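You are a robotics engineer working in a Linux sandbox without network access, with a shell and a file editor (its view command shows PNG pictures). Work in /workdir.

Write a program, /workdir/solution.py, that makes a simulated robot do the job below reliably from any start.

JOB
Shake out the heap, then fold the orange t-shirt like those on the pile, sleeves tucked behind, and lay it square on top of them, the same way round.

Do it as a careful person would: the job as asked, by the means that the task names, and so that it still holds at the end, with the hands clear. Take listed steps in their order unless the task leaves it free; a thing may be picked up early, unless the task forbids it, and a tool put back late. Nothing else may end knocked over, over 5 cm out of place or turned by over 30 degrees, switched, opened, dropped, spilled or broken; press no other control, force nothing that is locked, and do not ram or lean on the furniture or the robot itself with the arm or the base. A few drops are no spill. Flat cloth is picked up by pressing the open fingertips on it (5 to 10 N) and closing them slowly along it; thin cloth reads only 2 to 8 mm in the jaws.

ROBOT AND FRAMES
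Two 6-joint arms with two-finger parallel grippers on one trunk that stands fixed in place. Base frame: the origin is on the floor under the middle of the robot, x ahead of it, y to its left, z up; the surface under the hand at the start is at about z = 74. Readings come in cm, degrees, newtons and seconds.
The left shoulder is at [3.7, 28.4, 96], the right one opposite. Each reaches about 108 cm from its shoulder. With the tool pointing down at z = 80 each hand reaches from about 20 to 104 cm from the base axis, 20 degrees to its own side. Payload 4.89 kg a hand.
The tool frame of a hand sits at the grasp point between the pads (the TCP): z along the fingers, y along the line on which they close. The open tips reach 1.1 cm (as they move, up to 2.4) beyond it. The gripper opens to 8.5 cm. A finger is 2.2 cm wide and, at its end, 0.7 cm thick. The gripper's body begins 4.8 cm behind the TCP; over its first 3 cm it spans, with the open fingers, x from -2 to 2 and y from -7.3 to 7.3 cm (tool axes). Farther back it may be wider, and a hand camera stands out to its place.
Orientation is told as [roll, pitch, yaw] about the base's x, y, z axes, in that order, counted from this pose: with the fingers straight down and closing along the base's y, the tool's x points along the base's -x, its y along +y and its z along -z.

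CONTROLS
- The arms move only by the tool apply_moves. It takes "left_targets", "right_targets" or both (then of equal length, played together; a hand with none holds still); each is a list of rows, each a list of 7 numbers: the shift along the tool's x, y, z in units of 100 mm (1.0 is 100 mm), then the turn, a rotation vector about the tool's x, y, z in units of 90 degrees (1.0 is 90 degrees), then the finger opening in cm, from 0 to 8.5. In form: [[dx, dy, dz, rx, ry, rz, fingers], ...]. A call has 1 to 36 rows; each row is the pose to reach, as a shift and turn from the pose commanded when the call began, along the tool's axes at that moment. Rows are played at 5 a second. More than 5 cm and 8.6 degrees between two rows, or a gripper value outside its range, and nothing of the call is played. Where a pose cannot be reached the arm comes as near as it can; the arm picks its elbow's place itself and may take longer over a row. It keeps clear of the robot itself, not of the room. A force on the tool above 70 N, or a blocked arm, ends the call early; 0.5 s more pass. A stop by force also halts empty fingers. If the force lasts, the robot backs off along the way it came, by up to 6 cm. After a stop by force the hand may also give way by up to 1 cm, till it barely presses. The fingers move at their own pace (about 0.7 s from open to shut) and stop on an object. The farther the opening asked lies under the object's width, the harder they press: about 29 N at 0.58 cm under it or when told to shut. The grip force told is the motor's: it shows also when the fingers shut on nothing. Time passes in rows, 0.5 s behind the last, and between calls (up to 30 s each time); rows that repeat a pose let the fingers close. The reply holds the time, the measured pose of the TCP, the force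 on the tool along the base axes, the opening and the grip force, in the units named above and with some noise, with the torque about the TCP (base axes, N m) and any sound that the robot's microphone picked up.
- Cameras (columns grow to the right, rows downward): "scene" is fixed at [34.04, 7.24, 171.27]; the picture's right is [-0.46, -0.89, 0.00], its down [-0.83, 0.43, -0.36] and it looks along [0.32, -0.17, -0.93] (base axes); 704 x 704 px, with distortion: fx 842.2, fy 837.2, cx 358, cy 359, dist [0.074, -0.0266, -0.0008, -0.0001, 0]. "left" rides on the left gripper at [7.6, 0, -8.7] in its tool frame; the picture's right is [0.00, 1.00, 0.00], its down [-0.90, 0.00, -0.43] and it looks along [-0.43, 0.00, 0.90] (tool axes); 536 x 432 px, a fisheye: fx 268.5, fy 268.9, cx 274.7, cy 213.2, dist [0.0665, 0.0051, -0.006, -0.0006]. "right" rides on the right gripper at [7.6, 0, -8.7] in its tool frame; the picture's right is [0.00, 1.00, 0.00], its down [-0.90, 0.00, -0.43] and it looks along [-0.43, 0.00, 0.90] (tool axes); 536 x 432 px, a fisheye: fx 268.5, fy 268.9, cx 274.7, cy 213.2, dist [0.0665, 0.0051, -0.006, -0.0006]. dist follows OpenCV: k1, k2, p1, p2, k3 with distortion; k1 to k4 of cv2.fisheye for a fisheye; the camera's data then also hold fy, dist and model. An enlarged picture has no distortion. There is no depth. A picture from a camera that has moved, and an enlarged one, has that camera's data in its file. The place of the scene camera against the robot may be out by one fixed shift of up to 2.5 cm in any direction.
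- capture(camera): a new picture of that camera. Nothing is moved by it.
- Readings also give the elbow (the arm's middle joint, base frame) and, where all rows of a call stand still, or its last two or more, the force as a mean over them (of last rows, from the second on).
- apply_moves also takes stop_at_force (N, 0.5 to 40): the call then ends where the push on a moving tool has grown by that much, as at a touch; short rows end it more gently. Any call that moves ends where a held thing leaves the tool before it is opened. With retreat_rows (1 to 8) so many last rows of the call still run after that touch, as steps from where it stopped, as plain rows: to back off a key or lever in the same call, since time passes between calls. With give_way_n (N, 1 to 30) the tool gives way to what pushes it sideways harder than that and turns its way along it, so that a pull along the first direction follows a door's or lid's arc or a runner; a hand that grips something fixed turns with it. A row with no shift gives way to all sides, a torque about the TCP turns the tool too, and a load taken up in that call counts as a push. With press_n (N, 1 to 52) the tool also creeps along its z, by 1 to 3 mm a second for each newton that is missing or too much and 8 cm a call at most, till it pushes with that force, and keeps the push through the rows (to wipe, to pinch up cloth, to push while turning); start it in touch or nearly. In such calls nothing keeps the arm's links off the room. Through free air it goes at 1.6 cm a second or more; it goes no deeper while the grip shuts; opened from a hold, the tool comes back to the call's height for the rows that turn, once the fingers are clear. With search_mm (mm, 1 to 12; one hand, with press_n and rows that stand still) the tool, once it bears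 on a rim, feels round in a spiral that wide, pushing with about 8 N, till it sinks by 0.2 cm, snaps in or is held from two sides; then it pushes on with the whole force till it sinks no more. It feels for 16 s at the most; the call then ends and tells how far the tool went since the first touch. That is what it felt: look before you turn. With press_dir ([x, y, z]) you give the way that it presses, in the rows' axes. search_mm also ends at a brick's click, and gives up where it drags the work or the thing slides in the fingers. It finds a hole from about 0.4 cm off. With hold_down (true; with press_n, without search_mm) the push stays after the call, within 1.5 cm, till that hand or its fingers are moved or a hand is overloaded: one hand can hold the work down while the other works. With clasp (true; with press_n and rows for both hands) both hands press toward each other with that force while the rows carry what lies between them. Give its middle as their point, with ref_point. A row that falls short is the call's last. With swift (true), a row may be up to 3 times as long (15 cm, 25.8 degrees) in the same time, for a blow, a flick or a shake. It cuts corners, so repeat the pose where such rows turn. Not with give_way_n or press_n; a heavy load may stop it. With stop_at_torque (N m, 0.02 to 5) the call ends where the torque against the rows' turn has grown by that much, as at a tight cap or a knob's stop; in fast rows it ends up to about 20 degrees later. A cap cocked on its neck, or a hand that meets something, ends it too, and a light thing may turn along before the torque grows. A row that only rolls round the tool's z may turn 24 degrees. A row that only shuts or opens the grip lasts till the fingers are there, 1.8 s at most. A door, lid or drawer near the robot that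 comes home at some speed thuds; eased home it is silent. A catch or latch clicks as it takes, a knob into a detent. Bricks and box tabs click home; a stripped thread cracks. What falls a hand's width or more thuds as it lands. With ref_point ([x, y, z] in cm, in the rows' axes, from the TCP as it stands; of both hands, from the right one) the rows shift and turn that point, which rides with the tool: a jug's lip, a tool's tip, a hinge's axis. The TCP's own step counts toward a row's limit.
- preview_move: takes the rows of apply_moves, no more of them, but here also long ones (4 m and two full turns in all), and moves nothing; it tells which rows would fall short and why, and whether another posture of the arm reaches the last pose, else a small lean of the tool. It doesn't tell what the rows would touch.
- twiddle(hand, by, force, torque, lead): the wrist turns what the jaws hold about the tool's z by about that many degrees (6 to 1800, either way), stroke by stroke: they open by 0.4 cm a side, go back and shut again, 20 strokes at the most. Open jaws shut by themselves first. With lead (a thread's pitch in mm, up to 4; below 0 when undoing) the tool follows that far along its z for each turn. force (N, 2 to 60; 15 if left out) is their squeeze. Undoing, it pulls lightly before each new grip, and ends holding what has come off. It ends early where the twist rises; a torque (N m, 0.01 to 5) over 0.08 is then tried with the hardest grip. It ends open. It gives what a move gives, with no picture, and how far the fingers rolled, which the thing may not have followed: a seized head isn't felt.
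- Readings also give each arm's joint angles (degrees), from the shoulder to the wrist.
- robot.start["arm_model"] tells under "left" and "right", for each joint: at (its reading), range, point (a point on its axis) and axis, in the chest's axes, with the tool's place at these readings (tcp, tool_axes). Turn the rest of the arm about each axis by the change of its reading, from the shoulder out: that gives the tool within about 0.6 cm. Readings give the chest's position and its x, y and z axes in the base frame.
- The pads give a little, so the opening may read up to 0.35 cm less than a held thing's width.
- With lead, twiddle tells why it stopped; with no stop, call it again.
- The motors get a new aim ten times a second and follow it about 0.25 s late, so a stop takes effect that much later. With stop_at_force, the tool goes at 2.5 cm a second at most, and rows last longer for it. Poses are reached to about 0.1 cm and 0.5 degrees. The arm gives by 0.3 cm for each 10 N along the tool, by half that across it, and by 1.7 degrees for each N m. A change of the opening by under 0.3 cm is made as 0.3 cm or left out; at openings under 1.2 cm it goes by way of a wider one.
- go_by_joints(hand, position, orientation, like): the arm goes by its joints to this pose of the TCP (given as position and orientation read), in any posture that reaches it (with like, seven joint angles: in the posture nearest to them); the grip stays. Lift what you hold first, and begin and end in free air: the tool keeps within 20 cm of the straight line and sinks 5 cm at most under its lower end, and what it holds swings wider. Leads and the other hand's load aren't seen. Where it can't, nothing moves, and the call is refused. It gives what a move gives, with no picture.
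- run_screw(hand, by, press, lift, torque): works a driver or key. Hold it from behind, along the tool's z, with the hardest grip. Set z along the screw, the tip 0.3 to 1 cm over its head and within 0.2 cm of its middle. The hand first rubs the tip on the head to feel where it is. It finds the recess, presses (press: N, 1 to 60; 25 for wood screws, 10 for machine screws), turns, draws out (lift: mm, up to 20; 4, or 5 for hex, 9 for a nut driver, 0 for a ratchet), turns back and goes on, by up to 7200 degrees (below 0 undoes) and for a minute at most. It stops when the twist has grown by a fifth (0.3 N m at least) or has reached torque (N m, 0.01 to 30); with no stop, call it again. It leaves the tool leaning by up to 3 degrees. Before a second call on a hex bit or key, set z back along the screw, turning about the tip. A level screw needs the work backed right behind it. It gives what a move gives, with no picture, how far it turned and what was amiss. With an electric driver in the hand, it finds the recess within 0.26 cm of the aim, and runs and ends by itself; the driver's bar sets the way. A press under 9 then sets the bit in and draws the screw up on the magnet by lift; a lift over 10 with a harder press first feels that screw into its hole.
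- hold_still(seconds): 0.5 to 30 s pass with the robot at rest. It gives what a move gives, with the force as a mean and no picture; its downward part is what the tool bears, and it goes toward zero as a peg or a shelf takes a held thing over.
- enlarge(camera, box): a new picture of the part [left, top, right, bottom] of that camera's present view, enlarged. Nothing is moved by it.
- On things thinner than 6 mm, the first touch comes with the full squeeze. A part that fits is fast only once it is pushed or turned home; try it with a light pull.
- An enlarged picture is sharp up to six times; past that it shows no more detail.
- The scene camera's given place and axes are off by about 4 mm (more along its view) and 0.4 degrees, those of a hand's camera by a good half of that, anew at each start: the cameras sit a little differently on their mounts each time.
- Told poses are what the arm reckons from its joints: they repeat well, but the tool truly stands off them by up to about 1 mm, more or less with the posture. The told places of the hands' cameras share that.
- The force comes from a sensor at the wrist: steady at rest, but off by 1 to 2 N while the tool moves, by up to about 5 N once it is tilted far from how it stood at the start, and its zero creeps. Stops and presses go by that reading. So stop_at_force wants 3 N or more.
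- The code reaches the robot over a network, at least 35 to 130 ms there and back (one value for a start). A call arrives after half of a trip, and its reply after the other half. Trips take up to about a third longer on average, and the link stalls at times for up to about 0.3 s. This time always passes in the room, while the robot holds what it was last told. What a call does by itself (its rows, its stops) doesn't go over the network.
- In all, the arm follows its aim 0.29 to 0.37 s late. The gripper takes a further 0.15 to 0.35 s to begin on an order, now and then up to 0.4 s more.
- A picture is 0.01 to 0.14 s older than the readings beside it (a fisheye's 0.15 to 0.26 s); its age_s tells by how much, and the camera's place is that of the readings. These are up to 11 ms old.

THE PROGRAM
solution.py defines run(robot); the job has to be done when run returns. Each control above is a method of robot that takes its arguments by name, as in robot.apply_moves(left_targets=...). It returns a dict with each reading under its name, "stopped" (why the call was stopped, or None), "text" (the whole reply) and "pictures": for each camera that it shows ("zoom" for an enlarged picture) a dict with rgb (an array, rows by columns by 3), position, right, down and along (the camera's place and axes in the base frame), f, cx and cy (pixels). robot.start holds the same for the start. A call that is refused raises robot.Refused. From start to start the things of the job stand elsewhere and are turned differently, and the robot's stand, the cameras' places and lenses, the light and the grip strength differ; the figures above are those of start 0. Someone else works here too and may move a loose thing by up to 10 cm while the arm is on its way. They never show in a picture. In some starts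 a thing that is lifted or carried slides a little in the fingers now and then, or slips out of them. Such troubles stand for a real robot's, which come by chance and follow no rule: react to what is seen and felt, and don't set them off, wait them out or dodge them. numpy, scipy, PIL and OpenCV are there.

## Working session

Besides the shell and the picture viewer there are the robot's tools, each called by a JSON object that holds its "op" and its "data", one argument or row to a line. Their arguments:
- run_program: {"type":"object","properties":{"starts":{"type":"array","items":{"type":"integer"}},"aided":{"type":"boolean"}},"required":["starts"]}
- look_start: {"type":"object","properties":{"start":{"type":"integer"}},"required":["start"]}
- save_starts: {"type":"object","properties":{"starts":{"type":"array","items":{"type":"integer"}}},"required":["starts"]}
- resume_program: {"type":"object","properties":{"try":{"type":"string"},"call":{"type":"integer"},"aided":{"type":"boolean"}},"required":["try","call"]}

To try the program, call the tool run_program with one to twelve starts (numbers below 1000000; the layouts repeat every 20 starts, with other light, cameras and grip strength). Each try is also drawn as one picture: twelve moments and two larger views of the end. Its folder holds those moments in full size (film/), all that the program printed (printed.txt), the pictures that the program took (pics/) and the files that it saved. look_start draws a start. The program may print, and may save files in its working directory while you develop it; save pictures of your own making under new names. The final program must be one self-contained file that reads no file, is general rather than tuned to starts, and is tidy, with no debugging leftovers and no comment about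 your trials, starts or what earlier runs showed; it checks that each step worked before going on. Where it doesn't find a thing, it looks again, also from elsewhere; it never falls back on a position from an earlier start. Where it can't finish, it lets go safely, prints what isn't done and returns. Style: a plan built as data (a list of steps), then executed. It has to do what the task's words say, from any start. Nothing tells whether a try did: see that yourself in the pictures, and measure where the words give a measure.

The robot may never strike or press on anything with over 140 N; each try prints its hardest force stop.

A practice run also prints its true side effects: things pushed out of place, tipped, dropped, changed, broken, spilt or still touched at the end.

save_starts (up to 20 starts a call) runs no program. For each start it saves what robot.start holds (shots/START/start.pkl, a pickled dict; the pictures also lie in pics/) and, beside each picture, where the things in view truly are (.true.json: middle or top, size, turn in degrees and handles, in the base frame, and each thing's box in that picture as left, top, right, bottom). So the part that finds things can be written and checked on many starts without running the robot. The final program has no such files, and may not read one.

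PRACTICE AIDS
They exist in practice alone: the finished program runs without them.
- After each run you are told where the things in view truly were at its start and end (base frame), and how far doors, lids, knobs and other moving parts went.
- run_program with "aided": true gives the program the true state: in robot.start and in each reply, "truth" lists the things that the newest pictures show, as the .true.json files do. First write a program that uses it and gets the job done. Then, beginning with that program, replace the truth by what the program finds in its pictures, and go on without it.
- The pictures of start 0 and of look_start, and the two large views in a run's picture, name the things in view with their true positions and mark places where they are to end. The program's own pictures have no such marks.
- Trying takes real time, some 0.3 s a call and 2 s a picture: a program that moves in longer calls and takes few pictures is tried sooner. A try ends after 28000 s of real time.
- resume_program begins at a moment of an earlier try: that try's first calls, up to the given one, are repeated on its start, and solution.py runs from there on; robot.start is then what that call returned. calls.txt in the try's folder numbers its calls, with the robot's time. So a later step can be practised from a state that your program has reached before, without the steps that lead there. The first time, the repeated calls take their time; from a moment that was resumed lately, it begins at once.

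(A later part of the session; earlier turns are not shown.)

```bash
cd /workdir; cat dev/src/d_job.py
```

```text
# ---------------------------------------------------------------- the job

HEM_FOLD_EXTRA = -0.7
SIDE_FOLD_INSET = (1.3, 0.8)
SIDE_FOLD_DRAW = 1.5
NEAR_WIDER = 0
CARRY_HALF_SPAN, CARRY_SQUEEZE = 8.5, 3.0
CARRY_ROLL = {"left": 34, "right": 22}
CARRY_INSET, CARRY_OPENING = 3.0, 7.0
CARRY_END = 4.0
TOLERANCE, STICKING_OUT = 2.5, 1.5


class Job:
    """What is known of the table, the pile and the shirt, and the steps that work on them."""

    def __init__(self, robot):
        self.robot, self.room = robot, Room()
        self.arms = Arms(robot, self.room)
        self.clutter = self.pile = self.pile_picture = self.shirt = self.neck = self.fold_depth = None
        self.pile_top = TABLE_TOP + 4
        self.setbacks = 0
        self.last_round = False

    def insist(self, neat, complaint):
        """A flaw that is only untidy sets the work back as long as there is time to do it again."""
        if not neat and not self.last_round:
            raise Setback(complaint)

    # ------------------------------------------------------------ looking

    def overviews(self):
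        """Pictures of the whole table from both hands; more of them from another place on demand."""
        arms = self.arms
        for x, z in (42, 143), (50, 152):
            tips = {h: at((x, 18 * SIDE[h]), z) for h in HANDS}
            ways = arms.swing(tips, dict.fromkeys(HANDS, 0), WIDE_OPEN)
            arms.move({h: ways[h][:-1] + [arms.reach(h, tips[h], 0, WIDE_OPEN, (8, 0))] for h in HANDS}, settle=2)
            yield {h: self.robot.capture(camera=h)["pictures"][h] for h in HANDS}

    def enlarged(self, hand, picture, points, height):
        pixels = project(picture, np.c_[points, np.full(len(points), height)])
        last = np.subtract(picture["rgb"].shape[1::-1], 1)
        box = np.r_[np.maximum(pixels.min(0) - 18, 0), np.minimum(pixels.max(0) + 18, last)]
        return self.robot.enlarge(camera=hand, box=box.astype(int).tolist())["pictures"]["zoom"]

    def note_pile(self, picture):
        """Take the pile's place from a picture, if it lies free there."""
        boxes = folded_shirts(top_view(picture, self.pile_top - 0.8))
        if self.pile:
            boxes = [box for box in boxes if norm(box.middle - self.pile.middle) < 14
                     and abs(box.width - self.pile.width) + abs(box.length - self.pile.length) < 5]
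        if boxes:
            self.pile = max(boxes, key=lambda box: box.width * box.length)
            self.room.right = self.pile.corners[:, 1].max() + 2
            self.room.wall = self.pile.corners[:, 1].min() - 2.5
        return bool(boxes)

    def view_pile(self):
        """An enlarged picture of the pile from right above it."""
        arms, middle = self.arms, self.pile.middle
        arms.move({"left": [arms.reach("left", (42, 18, 135), 0, WIDE_OPEN)],
                   "right": [arms.reach("right", at(middle + (4, 7), 135), 0, WIDE_OPEN, (-8, 0))]}, settle=3)
        picture = self.robot.capture(camera="right")["pictures"]["right"]
        return self.enlarged("right", picture, middle + 1.4 * (self.pile.corners - middle), self.pile_top)

    def measure_pile(self):
        """Find the pile's outline and height exactly, from an overview and a picture from above it."""
        for pictures in self.overviews():
            self.note_pile(pictures["right"])
            picture = self.view_pile()
            self.pile_top = surface_height(pictures["right"], picture, self.pile)
            if self.note_pile(picture):
                self.pile_picture = picture
                return
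        raise Setback("the pile does not lie free")

    def find_shirt(self, thickness):
        """The outline of the shirt on the free part of the table, if it lies there."""
        height = TABLE_TOP + thickness / 2
        for pictures in self.overviews():
            self.note_pile(pictures["right"])
            free = (GRID[..., 1] > self.room.right - 1) & (GRID[..., 0] > self.room.near) & ~self.clutter
            left, right = (is_orange(top_view(pictures[h], height)) for h in HANDS)
            for rough in patches(left & grown(right, 1) & free, 100):
                picture = self.enlarged("left", pictures["left"], GRID[rough], height)
                for cloth in patches(is_orange(top_view(picture, height)) & grown(rough, 1), 50):
                    return Outline(cloth)
        return None

    def look(self, thickness=0.8):
        self.shirt = self.find_shirt(thickness)
        if not self.shirt:
            raise Setback("the shirt is not to be seen on the table")

    def find_on_pile(self):
        """The outline of what has come to lie on the pile since it was measured, if anything."""
        before, after = (warmth(top_view(p, self.pile_top + 0.8)) for p in (self.pile_picture, self.view_pile()))
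        around = self.pile.beyond(GRID) < 7
        change = after - before - np.median((after - before)[around & (after < 0) & (before < 0)])
        cloth = around & (after > 0.14) & (np.abs(change) > 0.018)
        solid = grown(grown(ndimage.binary_fill_holes(cloth), -0.5), 0.5)
        return next((Outline(patch) for patch in patches(solid, 100)), None)

    # ------------------------------------------------------------ handling cloth

    def close_on(self, poses):
        """From just above these poses, press the open fingertips on the cloth and shut them along it."""
        arms = self.arms
        for wider, force in (0, 7), (1.5, 10):
            poses = {h: pose.moved(opening=min(pose.opening + wider, WIDE_OPEN)) for h, pose in poses.items()}
            arms.move({h: [pose.moved((0, 0, z)) for z in [3] * (4 if wider else 1) + [1.2, 0]]
                       for h, pose in poses.items()})
            shares = [1, 0.8, 0.6, 0.4, 0.2, 0, 0, 0]
            arms.play({h: [pose.moved(0.08 * (-1) ** i * pose.axes[:, 0] + (0, 0, -0.25), share * pose.opening)
                           for i, share in enumerate(shares)] for h, pose in poses.items()}, press_n=force)
            poses = {h: pose for h, pose in poses.items() if not arms.holds(h)}
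            if not poses:
                return
            arms.move({h: [arms.pose(h).moved((0, 0, 3))] for h in poses})
        raise Setback("the fingers caught no cloth")

    def pinch(self, spots, opening=5.0, slack=35.0, turn_after=0.0, height=TABLE_TOP + 0.6, wider={}):
        """Pinch the cloth at each hand's (point, closing bearing); a hand without one waits aside."""
        arms = self.arms
        yaws, poses = dict.fromkeys(HANDS, 0), {}
        for h, (point, closing) in spots.items():
            yaws[h], poses[h] = arms.over(h, at(point, height), closing, opening + wider.get(h, 0), slack, turn_after)
        goal = {h: poses[h].tip + (0, 0, 16) if h in poses else at((36, 34 * SIDE[h]), 135) for h in HANDS}
        ways = arms.swing(goal, yaws, opening)
        arms.move({h: ways[h] + [poses[h].moved((0, 0, 7))] if h in poses else ways[h] for h in HANDS})
        self.close_on(poses)

    def shake(self, hands, depth):
        dips = [-depth, -depth, 0, 0] * 2
        self.arms.play({h: [self.arms.pose(h).moved((0, 0, dip)) for dip in dips] for h in hands}, swift=True)

    def let_go(self, ways, out=(0, 0), step=4.8):
        """Follow these ways, open the fingers, sweep out by so much to smooth the pinch away, and rise."""
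        self.arms.move(ways, step)
        sweep = [(0.05, 0), (0.12, 0), (0.2, 0), (1, 0.7), (1.25, 11)]
        self.arms.move({h: [way[-1].moved(at(share * np.array(out), rise), 4.5) for share, rise in sweep]
                        for h, way in ways.items()}, 4)

    def lane(self, half_width):
        """The y along which something of this half width is laid: clear of the pile and easy to reach."""
        return max(self.room.right + half_width + 2, 0)

    def shake_by_one_end(self, hand):
        """Let the pinched shirt hang from one hand, shake it, and trail it across the table. Returns where it ends."""
        arms, room, side = self.arms, self.room, SIDE[hand]
        own, other = (room.left - 12, room.right + 12)[::side]
        start, end = np.array([room.near + 16, own]), np.array([room.near + 60, other])
        base = arms.base[hand][:2]
        end = base + unit(end - base) * min(100, norm(end - base))
        arms.move({hand: [arms.pose(hand).moved((0, 0, 14)), arms.reach(hand, at(start, TABLE_TOP + 92), -30 * side)]})
        self.shake([hand], 12)
        self.let_go({hand: [arms.reach(hand, at(start, TABLE_TOP + 78)),
                            arms.reach(hand, at(end, TABLE_TOP + 2.5), -40 * side)]})
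        return end

    def take_two(self, spots, heading=0.0):
        """Pinch the left and the right hand's spot. Returns their distance and the yaws that face this heading."""
        across = spots[0][0] - spots[1][0]
        turn = wrap(heading + 90 - bearing(across))
        self.pinch(dict(zip(HANDS, spots)), turn_after=turn)
        return norm(across), {h: self.arms.yaw[h] + turn for h in HANDS}

    def spread(self, spots, stretch):
        """Hang the shirt from two spots, pull it taut between them, shake it, and lay it out toward the robot."""
        arms, room = self.arms, self.room
        span, yaws = self.take_two(spots)
        start_x, end_x = min(room.far - 10, 93), min(room.near + 6, 31)
        y = self.lane(39 if span > 55 else 31)
        hang = {h: at((start_x, y + SIDE[h] * (span / 2 - 1.5)), TABLE_TOP + 71) for h in HANDS}
        arms.move(arms.swing(hang, yaws, rise=9))
        taut = {h: [arms.pose(h).moved((0, SIDE[h] * stretch / 2, 0))] for h in HANDS}
        arms.move(taut, 0.5, stop_at_force=3)
        self.shake(HANDS, 8)
        tops = {h: arms.pose(h).moved((0, 0, -8)) for h in HANDS}
        self.let_go({h: [top] + arms.line(h, top.tip, (end_x, top.tip[1], TABLE_TOP + 1.5), 2)
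                     for h, top in tops.items()})
        self.look()

    def turn_round(self, spots):
        """Turn the shirt by its hem corners: a quarter turn, a change of hands, and another quarter turn."""
        arms, room = self.arms, self.room
        span, yaws = self.take_two(spots, -90)

        def tips(y, heading, height):
            frame = Frame(np.array([room.near + 34, y]), heading)
            return {h: at(frame.point(SIDE[h] * (span / 2 - 0.5), 0), TABLE_TOP + height) for h in HANDS}

        high, low, end = tips(-12, -65, 66), tips(max(room.right + 7, -26), -90, 26), tips(2, -90, 1.5)
        arms.move(arms.swing(high, {h: yaws[h] + 25 for h in HANDS}, rise=9))
        self.let_go({h: [arms.reach(h, low[h], yaws[h]), arms.reach(h, end[h])] for h in HANDS})
        self.look()
        self.spread([self.shirt.corner(end[h][:2] + (5 * SIDE[h], 8)) for h in ("right", "left")], 10)

    def hold_edge(self, frame, up, height, half_span):
        """Poses for both hands on a folded edge, tilted alike as far as reach demands, and the strain that is left."""
        arms = self.arms
        pitches, rolls = np.meshgrid(np.arange(-32, 85, 4), np.arange(0, 29, 4), indexing="ij")
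        tips, axes, strains, costs = {}, {}, {}, {}
        for h in HANDS:
            angles = np.c_[np.full(rolls.size, -90 * SIDE[h]), -CARRY_ROLL[h] - rolls.ravel(), -pitches.ravel()]
            tilts = Rotation.from_euler("zxy", angles, degrees=True)
            tips[h] = at(frame.point(SIDE[h] * half_span, up), height)
            axes[h] = (Rotation.from_euler("z", frame.heading, degrees=True) * tilts).as_matrix() @ TOOL_DOWN
            wrists = arms.wrist(h, tips[h], axes[h])[0]
            crowding = np.maximum(31 - norm((wrists - arms.base[OTHER[h]])[:, :2] - (0, 12 * SIDE[h])), 0)
            strains[h] = arms.strain(h, tips[h] + (0, 0, 2.5 * (height < TABLE_TOP + 3)), axes[h]) + crowding
            costs[h] = 1.5 * rolls + 100 * strains[h].reshape(rolls.shape)
        pitch = np.argmin(np.abs(pitches[:, 0]) + sum(cost.min(1) for cost in costs.values()))
        best = {h: pitch * rolls.shape[1] + costs[h][pitch].argmin() for h in HANDS}
        return {h: Pose(tips[h], axes[h][best[h]], 0.0) for h in HANDS}, sum(strains[h][best[h]] for h in HANDS)

    def edge_ways(self, stations):
        poses = [self.hold_edge(*station)[0] for station in stations]
        return {h: [pair[h] for pair in poses] for h in HANDS}

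    def put_down(self):
        """Lay whatever the hands hold on the free part of the table, and raise them open."""
        arms = self.arms
        poses = {h: arms.pose(h) for h in HANDS}
        holding = [h for h in HANDS if arms.holds(h) and poses[h].tip[2] > self.pile_top + 6]
        ways = {h: [pose.moved((0, 0, min(0, 125 - pose.tip[2])))] for h, pose in poses.items()}
        if holding:
            half_span = norm(poses["left"].tip - poses["right"].tip) / 2 - 1 if len(holding) == 2 else 10

            def tips(x, height):
                return {h: at((self.room.near + x, self.lane(35) + SIDE[h] * half_span), height) for h in HANDS}

            outward = {h: -90 * SIDE[h] if half_span < 15 else arms.yaw[h] for h in HANDS}
            arms.move(arms.swing(tips(55, TABLE_TOP + 70), outward, rise=10))
            ways = {h: [arms.reach(h, tip)] for h, tip in tips(18, TABLE_TOP + 4).items()}
        self.let_go(ways)

    # ------------------------------------------------------------ the steps

    def survey(self):
        room = self.room
        pictures = next((pictures for pictures in self.overviews() if self.note_pile(pictures["right"])), None)
        if not pictures:
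            raise Setback("no pile of folded shirts is to be seen")
        views = [top_view(pictures[h], TABLE_TOP) for h in HANDS]
        room.near, room.far = table_edges(views)
        starts = [GRID[thing][:, 1].min() for thing in patches(things_on_table(views[0], room), 4)]
        room.left = min([y for y in starts if y > room.right + 55] + [room.right + 90])
        self.clutter = grown(is_orange(views[0]) & (GRID[..., 1] >= room.left), 1.5)
        self.measure_pile()

    def shake_out(self):
        shirt = self.find_shirt(0.8)
        if shirt:
            spot = shirt.corner(shirt.farthest_from(shirt.middle), 2.5 + 2 * (self.setbacks % 3))
            hand, height = "left" if spot[0][1] > 0 else "right", TABLE_TOP + 0.8
        else:
            shirt = self.find_on_pile()
            if not shirt:
                raise Setback("the shirt is neither on the table nor on the pile")
            spot = shirt.corner(self.pile.point(7, 9), 0)[0], self.pile.heading + 90
            hand, height = "right", self.pile_top + 1.8
        self.pinch({hand: spot}, 6, height=height)
        end = self.shake_by_one_end(hand)
        self.look()
        spot = self.shirt.corner(self.shirt.farthest_from(end))
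        hand = "left" if spot[0][1] > 0 else "right"
        self.pinch({hand: spot})
        self.shake_by_one_end(hand)
        self.look()
        if norm(np.ptp(self.shirt.points, axis=0)) < 50:
            raise Setback("the shirt still lies in a heap")

    def open_up(self):
        first = self.shirt.farthest_from(self.shirt.middle)
        pair = [first, self.shirt.farthest_from(first)]
        for _ in range(4):
            self.spread([self.shirt.corner(point) for point in sorted(pair, key=bearing, reverse=True)], 22)
            shirt = self.shirt
            if shirt.hem():
                return
            apex = shirt.outermost(toward(0))
            nearer, farther = sorted((shirt.outermost(toward(a)) for a in (115, -115)), key=lambda p: norm(p - apex))
            straight_edge = shirt.gap(np.linspace(apex, nearer, 30)).max() < 3 and norm(apex - nearer) > 30
            pair = [apex, nearer if straight_edge else farther]
        raise Setback("the hem does not come free")

    def lay_flat(self):
        for _ in range(5):
            shirt = self.shirt
            guess = Frame(np.array([shirt.points[:, 0].max() - 1.5, shirt.middle[1]]), 0)
            self.neck, gap = shirt.fit([COLLAR, SHOULDER, [(HALF_BODY, -30), (HALF_BODY, -50)]], guess)
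            flat = gap < 0.8 and shirt.gap(self.neck.point(np.array([-18, 0, 18]), np.full(3, -56))).max() < 0
            if flat and shirt.shows_print(self.neck, 3):
                return
            hem = shirt.hem()
            if not hem or flat and shirt.shows_print(self.neck):
                break
            corners = sorted((hem.point(side * (HALF_BODY + 2), -2) for side in (1, -1)), key=bearing, reverse=True)
            turns_over = toward(hem.heading) @ toward(bearing(corners[0] - corners[1]) - 90) < 0
            spots = [shirt.corner(corner) for corner in corners]
            if flat or turns_over and shirt.shows_print(hem):
                self.turn_round(spots)
            else:
                self.spread(spots, 10)
        raise Setback("the shirt does not lie flat and face up")

    def find_folds(self, thickness):
        """Look at the shirt once its lower half is behind. Returns how far the fold lies below the neck."""
        self.look(thickness)
        shirt = self.shirt
        top = shirt.points[:, 0].max()
        guess = Frame(np.array([top - 1.5, self.neck.origin[1]]), 0)
        neck, gap = min((shirt.fit([COLLAR], Frame(guess.point(across, 0), 0)) for across in (-4, 0, 4)),
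                        key=lambda fit: fit[1])
        depth = -np.median(shirt.extents(neck, 1, np.arange(-10, 11))[:, 0])
        self.neck, _ = shirt.fit([COLLAR, [(0, -depth), (12, -depth)]], neck)
        if abs(depth - self.pile.length) > 6 or not shirt.shows_print(neck, 4):
            raise Setback("the fold came undone")
        self.insist(gap < 0.8, "the collar does not lie flat")
        return depth

    def fold_lower_half(self):
        arms, neck = self.arms, self.neck
        depth, y = self.pile.length + HEM_FOLD_EXTRA, self.lane(31)
        self.pinch({h: (neck.point(20 * SIDE[h], -depth), neck.heading) for h in HANDS}, 3.5, 0)
        ends = {h: at((37, y + 20.2 * SIDE[h]), TABLE_TOP + 1.5) for h in HANDS}
        hang = {h: ends[h] + (depth + 8, 0, depth + 1.5) for h in HANDS}
        arms.move({h: [arms.pose(h).moved((0, 0, 10)), arms.reach(h, hang[h], arms.yaw[h] - neck.heading)]
                   for h in HANDS}, settle=2)
        self.let_go({h: arms.line(h, hang[h], ends[h], 4) for h in HANDS}, (-4, 0), 3.5)
        self.neck = Frame(np.array([35 + depth, y]), 0)
        self.fold_depth = self.find_folds(1.2)
        self.insist(abs(self.fold_depth - depth) < TOLERANCE, "the fold is not at the pile's length")

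    def tuck_side(self, hand):
        """Fold one side with its sleeve behind; the hand of that side pinches at the lower fold."""
        arms, neck, side = self.arms, self.neck, SIDE[hand]
        out, up = side * neck.axes[0], neck.axes[1]
        upper, lower = self.pile.width / 2 - np.array(SIDE_FOLD_INSET)
        points = {OTHER[hand]: neck.point(side * upper, -6.5), hand: neck.point(side * lower, 3 - self.fold_depth)}
        self.pinch({h: (point, bearing(out)) for h, point in points.items()}, 3.5, 0, wider={hand: NEAR_WIDER})
        leans = {hand: -20 * out, OTHER[hand]: (0, 0)}
        hang = {h: at(point - 21 * out + SIDE_FOLD_DRAW * up, TABLE_TOP + 22) for h, point in points.items()}
        arms.move({h: arms.line(h, at(points[h], TABLE_TOP + 2), hang[h], 3, leans[h]) for h in HANDS}, 4)
        self.let_go({h: arms.line(h, hang[h], at(points[h] - 1.5 * out, TABLE_TOP + 2), 3, leans[h]) for h in HANDS},
                    4 * out, 3.5)
        self.fold_depth = self.find_folds(1.6)
        edge = (side * self.shirt.extents(self.neck, 0, np.arange(2 - self.fold_depth, -6))).max(1)
        self.insist(np.abs(edge - (upper + lower) / 2).max() < TOLERANCE, f"the {hand} side is not folded straight")

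    def lay_on_pile(self):
        arms = self.arms
        self.measure_pile()
        self.look(1.6)
        packet, pile, top = self.shirt.box(), self.pile, self.pile_top
        wide, hang = CARRY_HALF_SPAN, packet.length - 4
        poses = self.hold_edge(packet, CARRY_INSET, TABLE_TOP + 1.1, wide)[0]
        poses = {h: pose.moved(opening=CARRY_OPENING) for h, pose in poses.items()}
        arms.yaw = {h: -90 * SIDE[h] for h in HANDS}
        arms.move({h: [poses[h].moved((0, 4 * SIDE[h], 20)), poses[h].moved((0, 0, 7))] for h in HANDS})
        self.close_on(poses)

        for start, narrow in zip(np.linspace(hang + 2, hang - 6, 9), wide - CARRY_SQUEEZE * np.linspace(2, 0, 9).clip(0, 1)):
            if self.hold_edge(pile, start, top + hang + 2, narrow)[1] < 0.2:
                break
        over = np.r_[packet.point(0, hang), packet.heading], np.r_[pile.point(0, start), pile.heading]
        lift = [(packet, 7, TABLE_TOP + 8, wide), (packet, 21, TABLE_TOP + 22, narrow)]
        carry = [(Frame(place[:2], place[2]), 0, top + hang + 4, narrow) for place in np.linspace(*over, 6)[:-1]]
        arms.move(self.edge_ways(lift + carry + [(pile, start, top + hang + 2, narrow)]), 4, settle=3)
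        lay = [(pile, CARRY_END + share * (start - CARRY_END), top + 2.3 + height * (hang - 2.3), half_span)
               for share, height, half_span in [(1, 1, narrow), (0.6, 0.66, narrow), (0.3, 0.32, wide), (0, 0, wide)]]
        self.let_go(self.edge_ways(lay), -0.8 * pile.axes[1], 3)
        self.check_stack()

    def check_stack(self):
        pile, shirt = self.pile, self.find_on_pile()
        self.shirt = shirt
        if not shirt:
            raise Setback("the shirt does not lie on the pile")


@dataclass
class Step:
    name: str
    action: Callable
    arguments: tuple = ()


PLAN = [
    Step("find the table and the pile", Job.survey),
    Step("shake out the heap", Job.shake_out),
    Step("open the shirt until its hem is free", Job.open_up),
    Step("lay it flat and face up", Job.lay_flat),
    Step("fold the lower half behind", Job.fold_lower_half),
    Step("tuck the left side and sleeve behind", Job.tuck_side, ("left",)),
    Step("tuck the right side and sleeve behind", Job.tuck_side, ("right",)),
    Step("lay it square on the pile", Job.lay_on_pile),
]
RESTART_STEP = 1
MOST_SETBACKS = 12
LAST_ROUND_AFTER_S = 1500


def run(robot):
    job, index = Job(robot), 0
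    while index < len(PLAN):
        step = PLAN[index]
        try:
            step.action(job, *step.arguments)
            index += 1
        except Setback as setback:
            print(f"Could not {step.name}: {setback}")
            job.setbacks += 1
            for _ in range(3):
                try:
                    job.put_down()
                    break
                except Setback as trouble:
                    print(f"While letting go: {trouble}")
            if job.last_round or job.setbacks > MOST_SETBACKS:
                print("Not done: " + "; ".join(step.name for step in PLAN[index:]))
                return
            job.last_round = job.arms.state["clock"] > LAST_ROUND_AFTER_S
            index = min(index, RESTART_STEP)
    print("The shirt lies folded on the pile.")
```

```bash
cd /workdir; cat dev/x2b.py dev/piles.py dev/var.py dev/hooks2.py; cat /tmp/w/fin.py; cat /tmp/w/res.sh; ls runs | tail -30
```

```text
STRICT = False
LAST_ROUND_AFTER_S = 100
def configure(robot): pass
CARRY_ROLL = {"left": 38, "right": 22}
A = dict(p=6.0, late=0, swing=7); B = dict(p=6.0, late=0, swing=0); C = dict(p=7.5, late=3, swing=0); D = dict(p=5.0, late=0, swing=7); E = dict(p=7.3, late=0, swing=0)
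F = dict(p=7.3, late=0, swing=7)
VARIANTS = {0: (1.3, 0, [A, C, E]), 1: (1.3, 1.5, [B, A, C]), 3: (1.8, 0, [D, B, C]), 6: (1.3, 1.5, [C, A, E]), 7: (1.3, 0, [E, A, B]), 8: (1.8, 1.5, [D, C, A]),
            10: (1.3, 0, [B, F, A]), 11: (1.3, 1.5, [A, E, C]), 14: (0.8, 0, [C, F, B]), 15: (0.8, 1.5, [E, B, A]), 4: (1.3, 1.5, [A, F, A]), 18: (1.8, 0, [A, D, F])}
_survey = Job.survey
def survey(self):
    global SIDE_FOLD_INSET, NEAR_WIDER
    _survey(self); self.layout = layout(self, VARIANTS); self.var = VARIANTS[self.layout]; print('VARIANT', self.layout, self.var)
    SIDE_FOLD_INSET = (self.var[0] + 0.3, self.var[0]); NEAR_WIDER = self.var[1]
PLAN[0].action = survey
def transfer(self, packet, floor, p, late, swing, release):
    arms, top = self.arms, 77.9
    print('TRANSFER', p, late, swing, 'release', release, 'packet', packet)
    pile = Frame(self.pile.middle, self.pile.heading + 1.2); pile = Frame(pile.point(-0.6, -self.pile.length / 2), pile.heading)
    hang = packet.length - 4
    packet = Frame(packet.point(-0.8, 0), packet.heading)
    for _ in range(3):
        poses = self.hold_edge(packet, 3.0 + 0.8 * (release == 2), floor + 1.1, p)[0]
        poses = {h: pose.moved(opening=CARRY_OPENING) for h, pose in poses.items()}
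        arms.yaw = {h: -90 * SIDE[h] for h in HANDS}
        arms.move({h: [poses[h].moved((0, 4 * SIDE[h] + 4 * (floor > 75), 20)), poses[h].moved((0, 0, 7))][(_ > 0):] for h in HANDS})
        self.close_on(poses)
        if min(arms.state[h + '_opening'] for h in HANDS) > 0.52 or _ == 2: break
        arms.move({h: [arms.pose(h).moved(opening=3.5), arms.pose(h).moved(opening=7), arms.pose(h).moved((0, 0, 1), 7)] for h in HANDS})
        p += 1.2; print('REPINCH', p)
    self.pile_top = top
    for start in np.linspace(hang + 1.5, hang - 6.5, 9):
        if self.hold_edge(pile, start, top + hang + 2, p)[1] < 0.2: break
    print('START', start - hang)
    over = np.r_[packet.point(0, min(hang, start) if floor > 75 else hang), packet.heading], np.r_[pile.point(0, start - swing), pile.heading]
    lift = [(packet, 7, floor + 8, p), (packet, 21, floor + 22, p)]
    carry = [(Frame(place[:2], place[2]), 0, top + hang + 3, p) for place in np.linspace(*over, 6 if floor < 75 else 2)]
    ways = self.edge_ways(lift + carry)
    far = self.hold_edge(pile, start, top + hang + 2, p)[0]
    for h in HANDS: ways[h][-1].axes = far[h].axes
    arms.move(ways, 4, settle=4)
    lay = [(pile, CARRY_END + share * (start - CARRY_END), top + 2.3 + height * (hang - 2.3), half_span)
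           for share, height, half_span in [(1, 1.05, p), (1, 0.93, p), (0.92, 0.85, p - late), (0.6, 0.58, p - late), (0.3, 0.29, p), (0, 0, p)]]
    ways = self.edge_ways(lay); up = pile.axes[1]
    arms.move(ways, 3.9)
    ends = {h: way[-1] for h, way in ways.items()}
    if release == 0:
        self.let_go({h: [e] for h, e in ends.items()}, -0.8 * up, 3)
    elif release == 1:
        arms.move({h: [e.moved(at(-back * up, rise), 4.0) for back, rise in [(0, -0.4), (0.3, -0.6), (0.6, -0.6), (3, -0.7), (4.8, -0.7), (4.6, 3), (1, 8), (0, 11)]] for h, e in ends.items()}, 4)
    else:
        ends = {h: e.moved(at(0.8 * up, -1.0)) for h, e in ends.items()}
        arms.move({h: [e] for h, e in ends.items()})
        arms.play({h: [e.moved(at(-0.1 * o * up, -0.3), o) for o in (0, 0, 2, 4, 6, 7.5, 7.5)] for h, e in ends.items()}, press_n=3)
        arms.move({h: [arms.pose(h).moved((0, 0, 11))] for h in HANDS})
    self.find_on_pile()
def lay_on_pile(self):
    self.measure_pile(); self.look(1.6)
    packet = self.shirt.box(); floor = TABLE_TOP
    for k, v in enumerate(self.var[2]):
        try:
            transfer(self, packet, floor, release=(k + list(VARIANTS).index(self.layout)) % 3, **v)
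        except Setback as e:
            print('Could not transfer', e); self.put_down(); return
        packet = Box(self.pile.point(0, 0.3), self.pile.heading + 1.2, packet.width, min(packet.length, 37)); floor = 77.9
        if self.arms.state['clock'] > 340: break
PLAN[-1].action = lay_on_pile
PILES = [[50.4, -45.7, 0.6666666666666666], [46.0, -46.1, -1.6666666666666667], [40.8, -44.2, -1.6666666666666667], [57.7, -40.3, 1.0], [51.7, -54.5, -1.0], [47.6, -44.6, 5.0], [45.6, -45.0, -0.6666666666666666], [41.3, -49.3, -1.0], [42.0, -43.7, -1.6666666666666667], [41.1, -46.8, 0.0], [44.0, -40.5, 1.0], [44.7, -44.8, 0.6666666666666666], [45.6, -52.0, -2.6666666666666665], [41.2, -43.3, 0.3333333333333333], [41.9, -42.1, 0.6666666666666666], [49.3, -45.6, -1.0], [44.2, -58.3, -1.3333333333333333], [53.4, -43.4, -0.3333333333333333], [53.3, -51.6, -3.0], [43.8, -59.8, 0.6666666666666666]]
def layout(job, among):
    d = norm(np.array(PILES) - np.r_[job.pile.middle + (0.2, -0.1), (job.pile.heading + 1.2) / 3])
    return min(among, key=lambda i: d[i])

STRICT = False
LAST_ROUND_AFTER_S = 250
def configure(robot): pass


import time as _time, pickle as _pickle
class _Spy:
    def __init__(self, robot):
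        self._r = robot; self.start = robot.start; self.Refused = robot.Refused; self.n = 0; self.clock = robot.start['clock']; self.truth = robot.start.get('truth'); self.pics = {}; self.k = 0; self.step = ''
    def shirt(self):
        return next((t for t in (self.truth or []) if t['name'] == 'orange t-shirt'), None)
    def __getattr__(self, name):
        f = getattr(self._r, name)
        def call(**kw):
            t = _time.time(); r = f(**kw); self.n += 1
            if r.get('truth') and any(t['name'] == 'orange t-shirt' for t in r['truth']): self.truth = r['truth']
            self.pics.update(r.get('pictures') or {})
            if name == 'apply_moves':
                hs = [h for h in ('left', 'right') if h + '_targets' in kw]
                print('   #%d rows %d t %.1f +%.1f real %.0f' % (self.n, len(kw[hs[0] + '_targets']), r['clock'], r['clock'] - self.clock, _time.time() - t),
                      *['%s %s %s o%.2f F%s' % (h[0].upper(), np.round(r[h + '_position'], 1).tolist(), np.round(r[h + '_orientation']).astype(int).tolist(), r[h + '_opening'], r[h + '_wrist_force']) for h in hs],
                      {k: v for k, v in kw.items() if 'targets' not in k} or '', (r['stopped'] or '')[:90],
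                      *[l for l in r['text'].split('\n') if not l.startswith(('left_', 'right_', 'chest', 'clock', 'left joints', 'right joints', 'stopped', 'stops so'))])
            self.clock = r.get('clock', self.clock)
            return r
        return call
def _dump(job, kind, o):
    s = job.robot; s.k += 1
    _pickle.dump(dict(pics=dict(s.pics), truth=s.truth, room=dict(job.room.__dict__), call=s.n, pile=dict(job.pile.__dict__), pile_top=job.pile_top, before=job.pile_picture if kind == 'final' else None), open('look%02d_%s.pkl' % (s.k, kind), 'wb'))
    t = s.shirt()
    print('LOOK', s.k, kind, 'call', s.n, 'area', o and o.area, t and (t['own_corners'], t['neck'], t['lies_open'], t['top_z']))
def _wrap(name, after=None, before=None):
    f = getattr(Job, name)
    def g(self, *a, **k):
        if before: before(self, *a)
        r = f(self, *a, **k)
        if after: after(self, r)
        return r
    setattr(Job, name, g)
_wrap('find_shirt', lambda j, o: _dump(j, j.robot.step, o))
_wrap('find_on_pile', lambda j, o: _dump(j, 'final', o))
_wrap('measure_pile', lambda j, o: print('PILE', j.pile.middle.round(2), j.pile, j.pile_top, j.room))
_wrap('turn_round', None, lambda j, *a: print('TURN ROUND'))
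def _insist(self, neat, complaint):
    if not neat:
        print('FLAW', complaint)
        if STRICT and not self.last_round: raise Setback(complaint)
Job.insist = _insist
def _named(step):
    f = step.action
    def g(job, *a):
        job.robot.step = f.__name__.replace('_', '') + ''.join(a); print('STEP', step.name, 'call', job.robot.n, 't', job.robot.clock)
        return f(job, *a)
    step.action = g
for _s in PLAN: _named(_s)
_run = run
def run(robot):
    try:
        spy = _Spy(robot); configure(spy); _run(spy)
    finally:
        print('.' * 10 + '\n' + (' ' * 199 + '\n') * 14)
"""usage: fin.py cols width out globs : final/packet views in the true pile frame"""
import sys, glob, pickle, os, re
sys.path.insert(0,'/workdir/dev')
import numpy as np, cv2
from main import *
from mont import mont
import truths
def view(pic, frame, z, half=(22,26), res=0.1):
    us=np.arange(half[0],-half[0],-res); vs=np.arange(half[1],-half[1],-res)
    U,V=np.meshgrid(us,vs)
    G=frame.point(U,V)
    px=project(pic,np.dstack([G,np.full(G.shape[:2],z)])).astype(np.float32)
    im=cv2.remap(pic['rgb'],px[...,0],px[...,1],cv2.INTER_CUBIC)[...,::-1].copy()
    g=150/np.median(im[200:320,150:290,2])
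    im=np.clip(im*g*1.25,0,255).astype(np.uint8)
    def P(p):
        l=frame.local(np.asarray(p)); return np.stack([(half[0]-l[...,0])/res,(half[1]-l[...,1])/res],-1).astype(np.int32)
    return im,P
def outline_table(d,th=1.6):
    pic=d['pics']['zoom']; room=d['room']
    m=is_orange(top_view(pic,74+th/2))&(GRID[...,1]>room['right']-1)&(GRID[...,1]<room['left'])
    return Outline(patches(m,50)[0])
if __name__=='__main__':
    fs=[]
    for p in sys.argv[4:]: fs+=sorted(glob.glob(p),key=lambda f:(f.split('/')[-2][:3],int(re.search(r'start(\d+)',f)[1]),f))
    ims=[];labs=[]
    for f in fs:
        d=pickle.load(open(f,'rb')); pic=d['pics']['zoom']; s=int(re.search(r'start(\d+)',f)[1])
        if 'final' in f:
            c,h=truths.pile(s); pb=Box(**d['pile'])
            if norm(pb.middle-c)>2.5: c,h=pb.middle+(0.4,-0.4),pb.heading+2
            fr=Frame(c,h); im,P=view(pic,fr,78.8)
        else:
            b=outline_table(d).box(); fr=Frame(b.middle,b.heading); im,P=view(pic,fr,74.8)
        cs=fr.point(np.array([1,-1,-1,1])*14.3,np.array([-1,-1,1,1])*18.6)
        cv2.polylines(im,[P(cs)],True,(0,255,0),1)
        ims.append(im); labs.append(f.split('/')[-2]+' '+os.path.basename(f)[4:-4])
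    mont(ims,int(sys.argv[1]),int(sys.argv[2]),sys.argv[3],labs)
cd /workdir; date; grep -v '^ *$' runs/$1_*/printed.txt | grep -E "${2:-press_n|LOOK|Could|Error|reach|stopped}" | cut -c1-200 | head -40; python3 /tmp/w/fin.py 4 400 /tmp/w/a.png "runs/$1_*/look*.pkl"; python3 dev/mont.py 4 400 /tmp/w/b.png $(ls runs/$1_*/pics/*scene.png | head -4) && python3 -c "
import cv2,numpy as np
a,b=cv2.imread('/tmp/w/a.png'),cv2.imread('/tmp/w/b.png'); cv2.imwrite('/tmp/w/a.png',np.vstack([a,b]))"
010_start0
011_start0
012_start0
013_start0
013_start12
013_start13
013_start16
013_start17
013_start18
013_start19
013_start2
013_start3
013_start4
013_start5
013_start9
014_start3
015_start3
016_start3
017_start1
017_start10
017_start11
017_start14
017_start15
017_start20
017_start23
017_start24
017_start38
017_start6
017_start7
017_start8
```

```bash
cd /workdir; for s in 7 11 23; do echo == $s; grep -v '^ *$' runs/017_start$s/printed.txt | grep -vE '^   #' | cut -c1-220 | head -50; done
```

```text
== 7
STEP find the table and the pile call 0 t 0.0
PILE [ 41.17 -49.52] Box(origin=array([ 23.25648507, -48.2315505 ]), heading=np.float64(-4.100210228832417), width=np.float64(28.024396085294896), length=np.float64(35.91722286070211)) 77.40000000000005 Room(near=np.floa
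VARIANT 7 (1.3, 0, [{'p': 7.3, 'late': 0, 'swing': 0}, {'p': 6.0, 'late': 0, 'swing': 7}, {'p': 6.0, 'late': 0, 'swing': 0}])
STEP shake out the heap call 9 t 7.3
LOOK 1 shakeout call 13 area 385.875 ([[45.0, -10.2, 74.2], [47.5, -12.0, 74.2], [44.4, -19.0, 76.6], [45.5, -18.3, 74.1]], [56.2, -15.1, 82.7], 0.1, 90.6)
LOOK 2 shakeout call 24 area 1004.5625 ([[64.9, 36.9, 74.2], [52.5, 10.7, 74.1], [37.5, -14.7, 74.3], [51.0, 13.4, 74.2]], [46.7, -9.3, 78.0], 0.3, 80.0)
LOOK 3 shakeout call 35 area 1191.6875 ([[36.6, -19.1, 74.1], [37.4, -2.8, 76.1], [74.8, 31.7, 75.7], [39.4, -21.9, 74.6]], [55.0, 5.9, 74.3], 0.35, 79.8)
STEP open the shirt until its hem is free call 35 t 67.1
LOOK 4 openup call 47 area 1951.375 ([[25.0, -28.0, 74.4], [54.1, 4.7, 74.7], [23.6, 44.9, 76.4], [57.1, -12.4, 74.8]], [51.2, 24.4, 74.2], 0.57, 77.8)
LOOK 5 openup call 59 area 2486.125 ([[71.8, -16.2, 74.2], [69.7, 30.0, 74.3], [25.1, 42.6, 77.1], [30.2, -24.5, 75.1]], [36.5, 9.0, 74.6], 0.72, 77.7)
STEP lay it flat and face up call 59 t 128.5
LOOK 6 layflat call 71 area 2838.0 ([[26.2, -19.5, 76.1], [25.1, 24.3, 74.8], [67.2, 32.0, 75.9], [76.4, -17.3, 76.4]], [84.9, 9.5, 74.3], 0.81, 77.7)
TURN ROUND
LOOK 7 layflat call 81 area 1625.9375 ([[30.0, 2.4, 77.4], [74.7, 1.7, 75.2], [78.5, -18.2, 74.1], [32.6, -26.5, 74.4]], [58.2, -13.8, 74.2], 0.47, 79.4)
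LOOK 8 layflat call 93 area 2905.75 ([[20.3, 24.3, 74.2], [25.0, -19.6, 75.8], [61.6, -27.9, 74.1], [70.5, 21.3, 74.1]], [82.2, -4.6, 74.2], 0.84, 78.1)
STEP fold the lower half behind call 93 t 212.7
LOOK 9 foldlowerhalf call 103 area 1749.3125 ([[60.6, 24.7, 74.6], [59.6, -19.0, 75.6], [55.4, -23.8, 74.1], [58.4, 25.4, 74.5]], [70.5, 2.2, 74.2], 0.51, 77.8)
STEP tuck the left side and sleeve behind call 103 t 236.5
LOOK 10 tucksideleft call 113 area 1310.25 ([[52.9, 8.4, 74.6], [59.9, -17.8, 75.5], [55.4, -23.7, 74.1], [57.6, 5.2, 74.5]], [70.0, 2.4, 74.2], 0.38, 79.7)
STEP tuck the right side and sleeve behind call 113 t 257.5
LOOK 11 tucksideright call 123 area 937.1875 ([[52.9, 8.6, 74.4], [54.4, -6.2, 76.8], [56.9, -6.5, 74.1], [57.3, 5.4, 74.5]], [69.6, 1.9, 74.2], 0.28, 80.6)
FLAW the right side is not folded straight
STEP lay it square on the pile call 123 t 277.8
PILE [ 41.18 -49.49] Box(origin=array([ 23.26957463, -48.19457165]), heading=np.float64(-4.136448335730819), width=np.float64(28.02442534469389), length=np.float64(35.91123855154431)) 77.40000000000005 Room(near=np.float
LOOK 12 layonpile call 133 area 937.3125 ([[52.9, 8.6, 74.4], [54.4, -6.2, 76.8], [56.9, -6.5, 74.1], [57.3, 5.4, 74.5]], [69.6, 1.9, 74.2], 0.28, 80.6)
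TRANSFER 7.3 0 0 release 1 packet Box(origin=array([34.15401413,  2.45563719]), heading=np.float64(-0.6937737983098086), width=np.float64(26.92075904091714), length=np.float64(37.344312957825935))
START 1.5
Could not transfer stopped in row 6 (left hand): the arm was blocked (arm near the other arm); the commanded pose is now the measured one
Could not lay it square on the pile: the arms cannot follow their way
While letting go: the arms cannot follow their way
While letting go: the arms cannot follow their way
While letting go: stopped in row 4 (left hand): the arm was blocked (arm near the other arm); the commanded pose is now the measured one
STEP shake out the heap call 186 t 350.9
Could not shake out the heap: the arms cannot follow their way
While letting go: stopped in row 5 (left hand): the arm was blocked (arm near the other arm); the commanded pose is now the measured one
While letting go: the arms cannot follow their way
While letting go: the arms cannot follow their way
Not done: shake out the heap; open the shirt until its hem is free; lay it flat and face up; fold the lower half behind; tuck the left side and sleeve behind; tuck the right side and sleeve behind; lay it square on the p
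..........
== 11
STEP find the table and the pile call 0 t 0.0
PILE [ 44.57 -44.98] Box(origin=array([ 26.65002825, -45.2152624 ]), heading=np.float64(0.7416748938837551), width=np.float64(27.924048126366287), length=np.float64(35.84894995705682)) 77.40000000000005 Room(near=np.floa
VARIANT 11 (1.3, 1.5, [{'p': 6.0, 'late': 0, 'swing': 7}, {'p': 7.3, 'late': 0, 'swing': 0}, {'p': 7.5, 'late': 3, 'swing': 0}])
STEP shake out the heap call 9 t 7.3
LOOK 1 shakeout call 13 area 368.4375 ([[68.0, -17.7, 74.2], [65.5, -15.9, 74.2], [68.6, -8.9, 76.6], [67.5, -9.7, 74.1]], [56.8, -12.8, 82.7], 0.1, 90.6)
LOOK 2 shakeout call 24 area 931.6875 ([[78.7, 22.9, 74.8], [58.6, -2.0, 77.7], [42.6, -6.2, 74.1], [61.9, 9.5, 74.7]], [44.6, 0.2, 74.2], 0.28, 81.1)
LOOK 3 shakeout call 35 area 871.3125 ([[41.1, -12.0, 74.2], [54.3, 1.9, 74.1], [75.8, 23.5, 76.3], [49.2, -12.4, 75.9]], [67.4, 13.0, 75.5], 0.26, 82.4)
STEP open the shirt until its hem is free call 35 t 69.2
LOOK 4 openup call 47 area 1232.5625 ([[28.1, -22.5, 74.2], [48.5, -4.2, 74.7], [35.4, 46.8, 75.0], [27.6, -10.6, 74.1]], [36.9, 23.9, 75.6], 0.37, 78.5)
LOOK 5 openup call 59 area 2189.875 ([[30.7, -12.7, 75.6], [29.6, 15.4, 75.4], [76.1, 20.6, 74.5], [77.1, -13.2, 78.2]], [81.7, 8.3, 74.6], 0.61, 79.7)
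LOOK 6 openup call 71 area 2025.4375 ([[57.1, 35.2, 74.2], [33.3, 41.8, 74.2], [51.2, -1.7, 77.9], [50.4, -15.6, 74.4]], [27.5, -18.3, 75.6], 0.58, 78.5)
LOOK 7 openup call 83 area 2285.1875 ([[32.2, -6.1, 75.0], [29.2, 18.2, 74.6], [69.4, 13.5, 74.1], [80.9, -7.3, 75.8]], [79.4, 13.2, 75.3], 0.64, 78.3)
STEP lay it flat and face up call 83 t 190.3
LOOK 8 layflat call 95 area 2370.5625 ([[31.3, -9.0, 74.6], [29.1, 15.6, 74.8], [72.2, 13.3, 74.1], [80.7, -6.2, 74.9]], [80.9, 10.9, 75.6], 0.67, 78.4)
LOOK 9 layflat call 107 area 2373.6875 ([[30.8, -7.0, 74.7], [28.1, 15.8, 75.0], [69.2, 14.8, 74.1], [79.7, -4.3, 75.1]], [80.6, 12.8, 75.6], 0.66, 78.9)
LOOK 10 layflat call 119 area 2409.9375 ([[31.2, -7.6, 74.6], [27.4, 14.9, 74.5], [69.3, 15.3, 74.1], [79.5, -5.4, 75.1]], [81.8, 11.7, 74.7], 0.67, 78.0)
LOOK 11 layflat call 131 area 2405.375 ([[31.3, -7.4, 74.6], [28.4, 14.7, 74.5], [71.2, 14.4, 74.1], [79.8, -5.1, 75.3]], [82.7, 11.1, 74.5], 0.67, 78.1)
TURN ROUND
LOOK 12 layflat call 141 area 1489.0 ([[45.5, -0.7, 74.6], [67.0, 1.8, 74.4], [68.3, -7.2, 74.1], [51.6, -24.4, 74.6]], [65.3, -12.5, 74.2], 0.42, 79.3)
LOOK 13 layflat call 153 area 2184.8125 ([[26.4, 15.0, 74.3], [29.6, -6.9, 74.8], [77.7, -7.9, 77.1], [67.7, 11.7, 74.3]], [79.7, -1.0, 74.2], 0.61, 78.6)
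Could not lay it flat and face up: the shirt does not lie flat and face up
STEP shake out the heap call 155 t 371.0
LOOK 14 shakeout call 159 area 2181.375 ([[26.4, 15.0, 74.3], [29.6, -6.9, 74.8], [77.7, -7.9, 77.1], [67.7, 11.7, 74.3]], [79.7, -1.0, 74.2], 0.61, 78.6)
LOOK 15 shakeout call 170 area 1167.375 ([[74.3, -12.9, 77.2], [60.9, 1.7, 75.3], [45.4, 20.5, 74.1], [55.5, 27.2, 77.3]], [45.6, 34.7, 75.9], 0.34, 80.2)
LOOK 16 shakeout call 181 area 1186.9375 ([[44.2, 33.6, 74.3], [51.3, 37.2, 74.1], [76.6, 9.5, 74.1], [60.9, 11.2, 78.9]], [80.8, -18.9, 75.7], 0.35, 79.5)
STEP open the shirt until its hem is free call 181 t 431.9
LOOK 17 openup call 193 area 2013.6875 ([[32.7, 46.7, 74.5], [58.3, 34.9, 74.2], [55.7, -12.9, 74.1], [45.3, 4.5, 74.1]], [26.9, -22.0, 74.5], 0.58, 76.9)
LOOK 18 openup call 205 area 2321.875 ([[31.7, 19.7, 75.9], [30.8, -9.4, 74.5], [79.9, -10.4, 75.9], [70.6, 17.0, 74.1]], [77.1, 0.7, 74.5], 0.65, 79.1)
STEP lay it flat and face up call 205 t 494.2
Could not lay it flat and face up: the shirt slipped out of the fingers
While letting go: the arms cannot follow their way
While letting go: the arms cannot follow their way
While letting go: the arms cannot follow their way
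Not done: lay it flat and face up; fold the lower half behind; tuck the left side and sleeve behind; tuck the right side and sleeve behind; lay it square on the pile
..........
== 23
STEP find the table and the pile call 0 t 0.0
PILE [ 57.39 -39.87] Box(origin=array([ 39.43625221, -40.4922538 ]), heading=np.float64(1.9946087319596757), width=np.float64(28.193203562468376), length=np.float64(35.93353070143035)) 77.00000000000004 Room(near=np.floa
VARIANT 3 (1.8, 0, [{'p': 5.0, 'late': 0, 'swing': 7}, {'p': 6.0, 'late': 0, 'swing': 0}, {'p': 7.5, 'late': 3, 'swing': 0}])
STEP shake out the heap call 9 t 7.1
LOOK 1 shakeout call 13 area 426.5625 ([[53.8, -7.6, 74.4], [64.2, -4.9, 74.2], [55.1, -19.3, 75.2], [56.3, -0.8, 74.1]], [74.1, -9.9, 74.5], 0.12, 88.4)
LOOK 2 shakeout call 24 area 715.375 ([[40.4, -11.6, 74.2], [59.1, 8.9, 75.0], [75.5, 28.4, 78.0], [55.5, -1.4, 74.1]], [62.5, 6.3, 81.6], 0.22, 81.9)
LOOK 3 shakeout call 35 area 795.375 ([[77.1, 29.4, 77.8], [60.3, 7.7, 74.2], [42.0, -1.6, 74.4], [54.1, -2.4, 74.1]], [38.0, -8.2, 74.6], 0.24, 80.7)
STEP open the shirt until its hem is free call 35 t 66.7
LOOK 4 openup call 47 area 2289.5 ([[32.1, 50.6, 74.9], [68.8, 38.6, 74.4], [63.0, -15.3, 74.4], [50.2, -0.1, 75.0]], [29.3, -15.6, 74.2], 0.66, 78.6)
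LOOK 5 openup call 59 area 2861.9375 ([[31.6, 28.6, 78.9], [31.8, -10.7, 74.8], [74.5, -22.7, 75.8], [78.8, 34.7, 75.5]], [88.3, 9.9, 74.2], 0.81, 78.9)
STEP lay it flat and face up call 59 t 127.7
LOOK 6 layflat call 71 area 2751.875 ([[29.7, 29.6, 78.7], [33.4, -10.8, 74.6], [74.7, -10.7, 74.7], [78.6, 35.5, 75.5]], [86.1, 10.3, 74.2], 0.78, 78.7)
Could not lay it flat and face up: the shirt does not lie flat and face up
STEP shake out the heap call 73 t 162.1
LOOK 7 shakeout call 77 area 2750.625 ([[29.7, 29.6, 78.7], [33.4, -10.8, 74.6], [74.7, -10.7, 74.7], [78.6, 35.5, 75.5]], [86.1, 10.3, 74.2], 0.78, 78.7)
LOOK 8 shakeout call 88 area 1080.5625 ([[92.3, -9.1, 76.7], [61.7, 10.1, 77.0], [43.2, 37.4, 74.9], [68.3, 27.6, 74.4]], [54.2, 33.3, 74.2], 0.33, 79.1)
LOOK 9 shakeout call 99 area 1134.4375 ([[39.6, 35.4, 74.2], [63.2, 26.4, 74.1], [90.5, -10.6, 75.3], [44.5, 28.6, 74.1]], [70.3, 6.2, 74.2], 0.34, 79.2)
STEP open the shirt until its hem is free call 99 t 220.6
LOOK 10 openup call 111 area 2139.1875 ([[26.9, 55.1, 74.5], [56.2, 28.2, 75.3], [32.8, -18.4, 74.8], [71.5, 30.2, 74.1]], [57.1, -4.9, 74.2], 0.62, 77.6)
LOOK 11 openup call 123 area 2456.1875 ([[79.0, 37.2, 75.5], [74.1, -8.6, 74.5], [26.0, -11.8, 66.3], [31.2, 50.1, 75.4]], [39.1, 13.9, 74.6], 0.72, 76.9)
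STEP lay it flat and face up call 123 t 279.2
LOOK 12 layflat call 135 area 2951.0 ([[31.8, 34.3, 76.2], [31.7, -12.0, 75.1], [81.0, -17.6, 75.3], [81.5, 31.7, 76.3]], [91.0, 6.1, 74.2], 0.84, 77.6)
STEP fold the lower half behind call 135 t 308.2
LOOK 13 foldlowerhalf call 145 area 1772.875 ([[64.7, 32.3, 74.6], [61.2, -11.0, 74.1], [62.1, -14.8, 75.5], [59.7, 35.7, 76.2]], [71.5, 10.5, 74.2], 0.52, 77.1)
STEP tuck the left side and sleeve behind call 145 t 329.7
LOOK 14 tucksideleft call 155 area 1337.0 ([[64.8, 11.4, 74.5], [61.5, -9.8, 74.1], [62.5, -13.8, 75.5], [56.0, 8.9, 74.1]], [71.5, 11.2, 74.3], 0.39, 77.9)
STEP tuck the right side and sleeve behind call 155 t 350.0
LOOK 15 tucksideright call 165 area 891.3125 ([[64.7, 11.2, 74.4], [62.2, 9.7, 77.1], [59.9, 8.8, 75.6], [55.6, 8.2, 74.1]], [71.2, 11.7, 74.2], 0.26, 80.4)
STEP lay it square on the pile call 165 t 371.3
PILE [ 57.5  -39.93] Box(origin=array([ 39.38620308, -40.51452465]), heading=np.float64(1.8592006572816833), width=np.float64(28.20056626540494), length=np.float64(36.25001942300209)) 76.60000000000004 Room(near=np.float
LOOK 16 layonpile call 175 area 890.625 ([[64.7, 11.2, 74.4], [62.2, 9.7, 77.1], [59.9, 8.8, 75.6], [55.6, 8.2, 74.1]], [71.2, 11.7, 74.2], 0.26, 80.4)
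TRANSFER 5.0 0 7 release 2 packet Box(origin=array([35.3249529 , 11.15043537]), heading=np.float64(1.0200108124053164), width=np.float64(24.93072927968413), length=np.float64(37.64292276657617))
START 1.5
LOOK 17 final call 186 area 974.125 ([[65.5, -36.4, 78.1], [66.7, -42.0, 79.9], [71.9, -47.2, 78.0], [61.7, -35.1, 78.1]], [74.3, -37.9, 78.1], 0.28, 82.6)
The shirt lies folded on the pile.
..........
```

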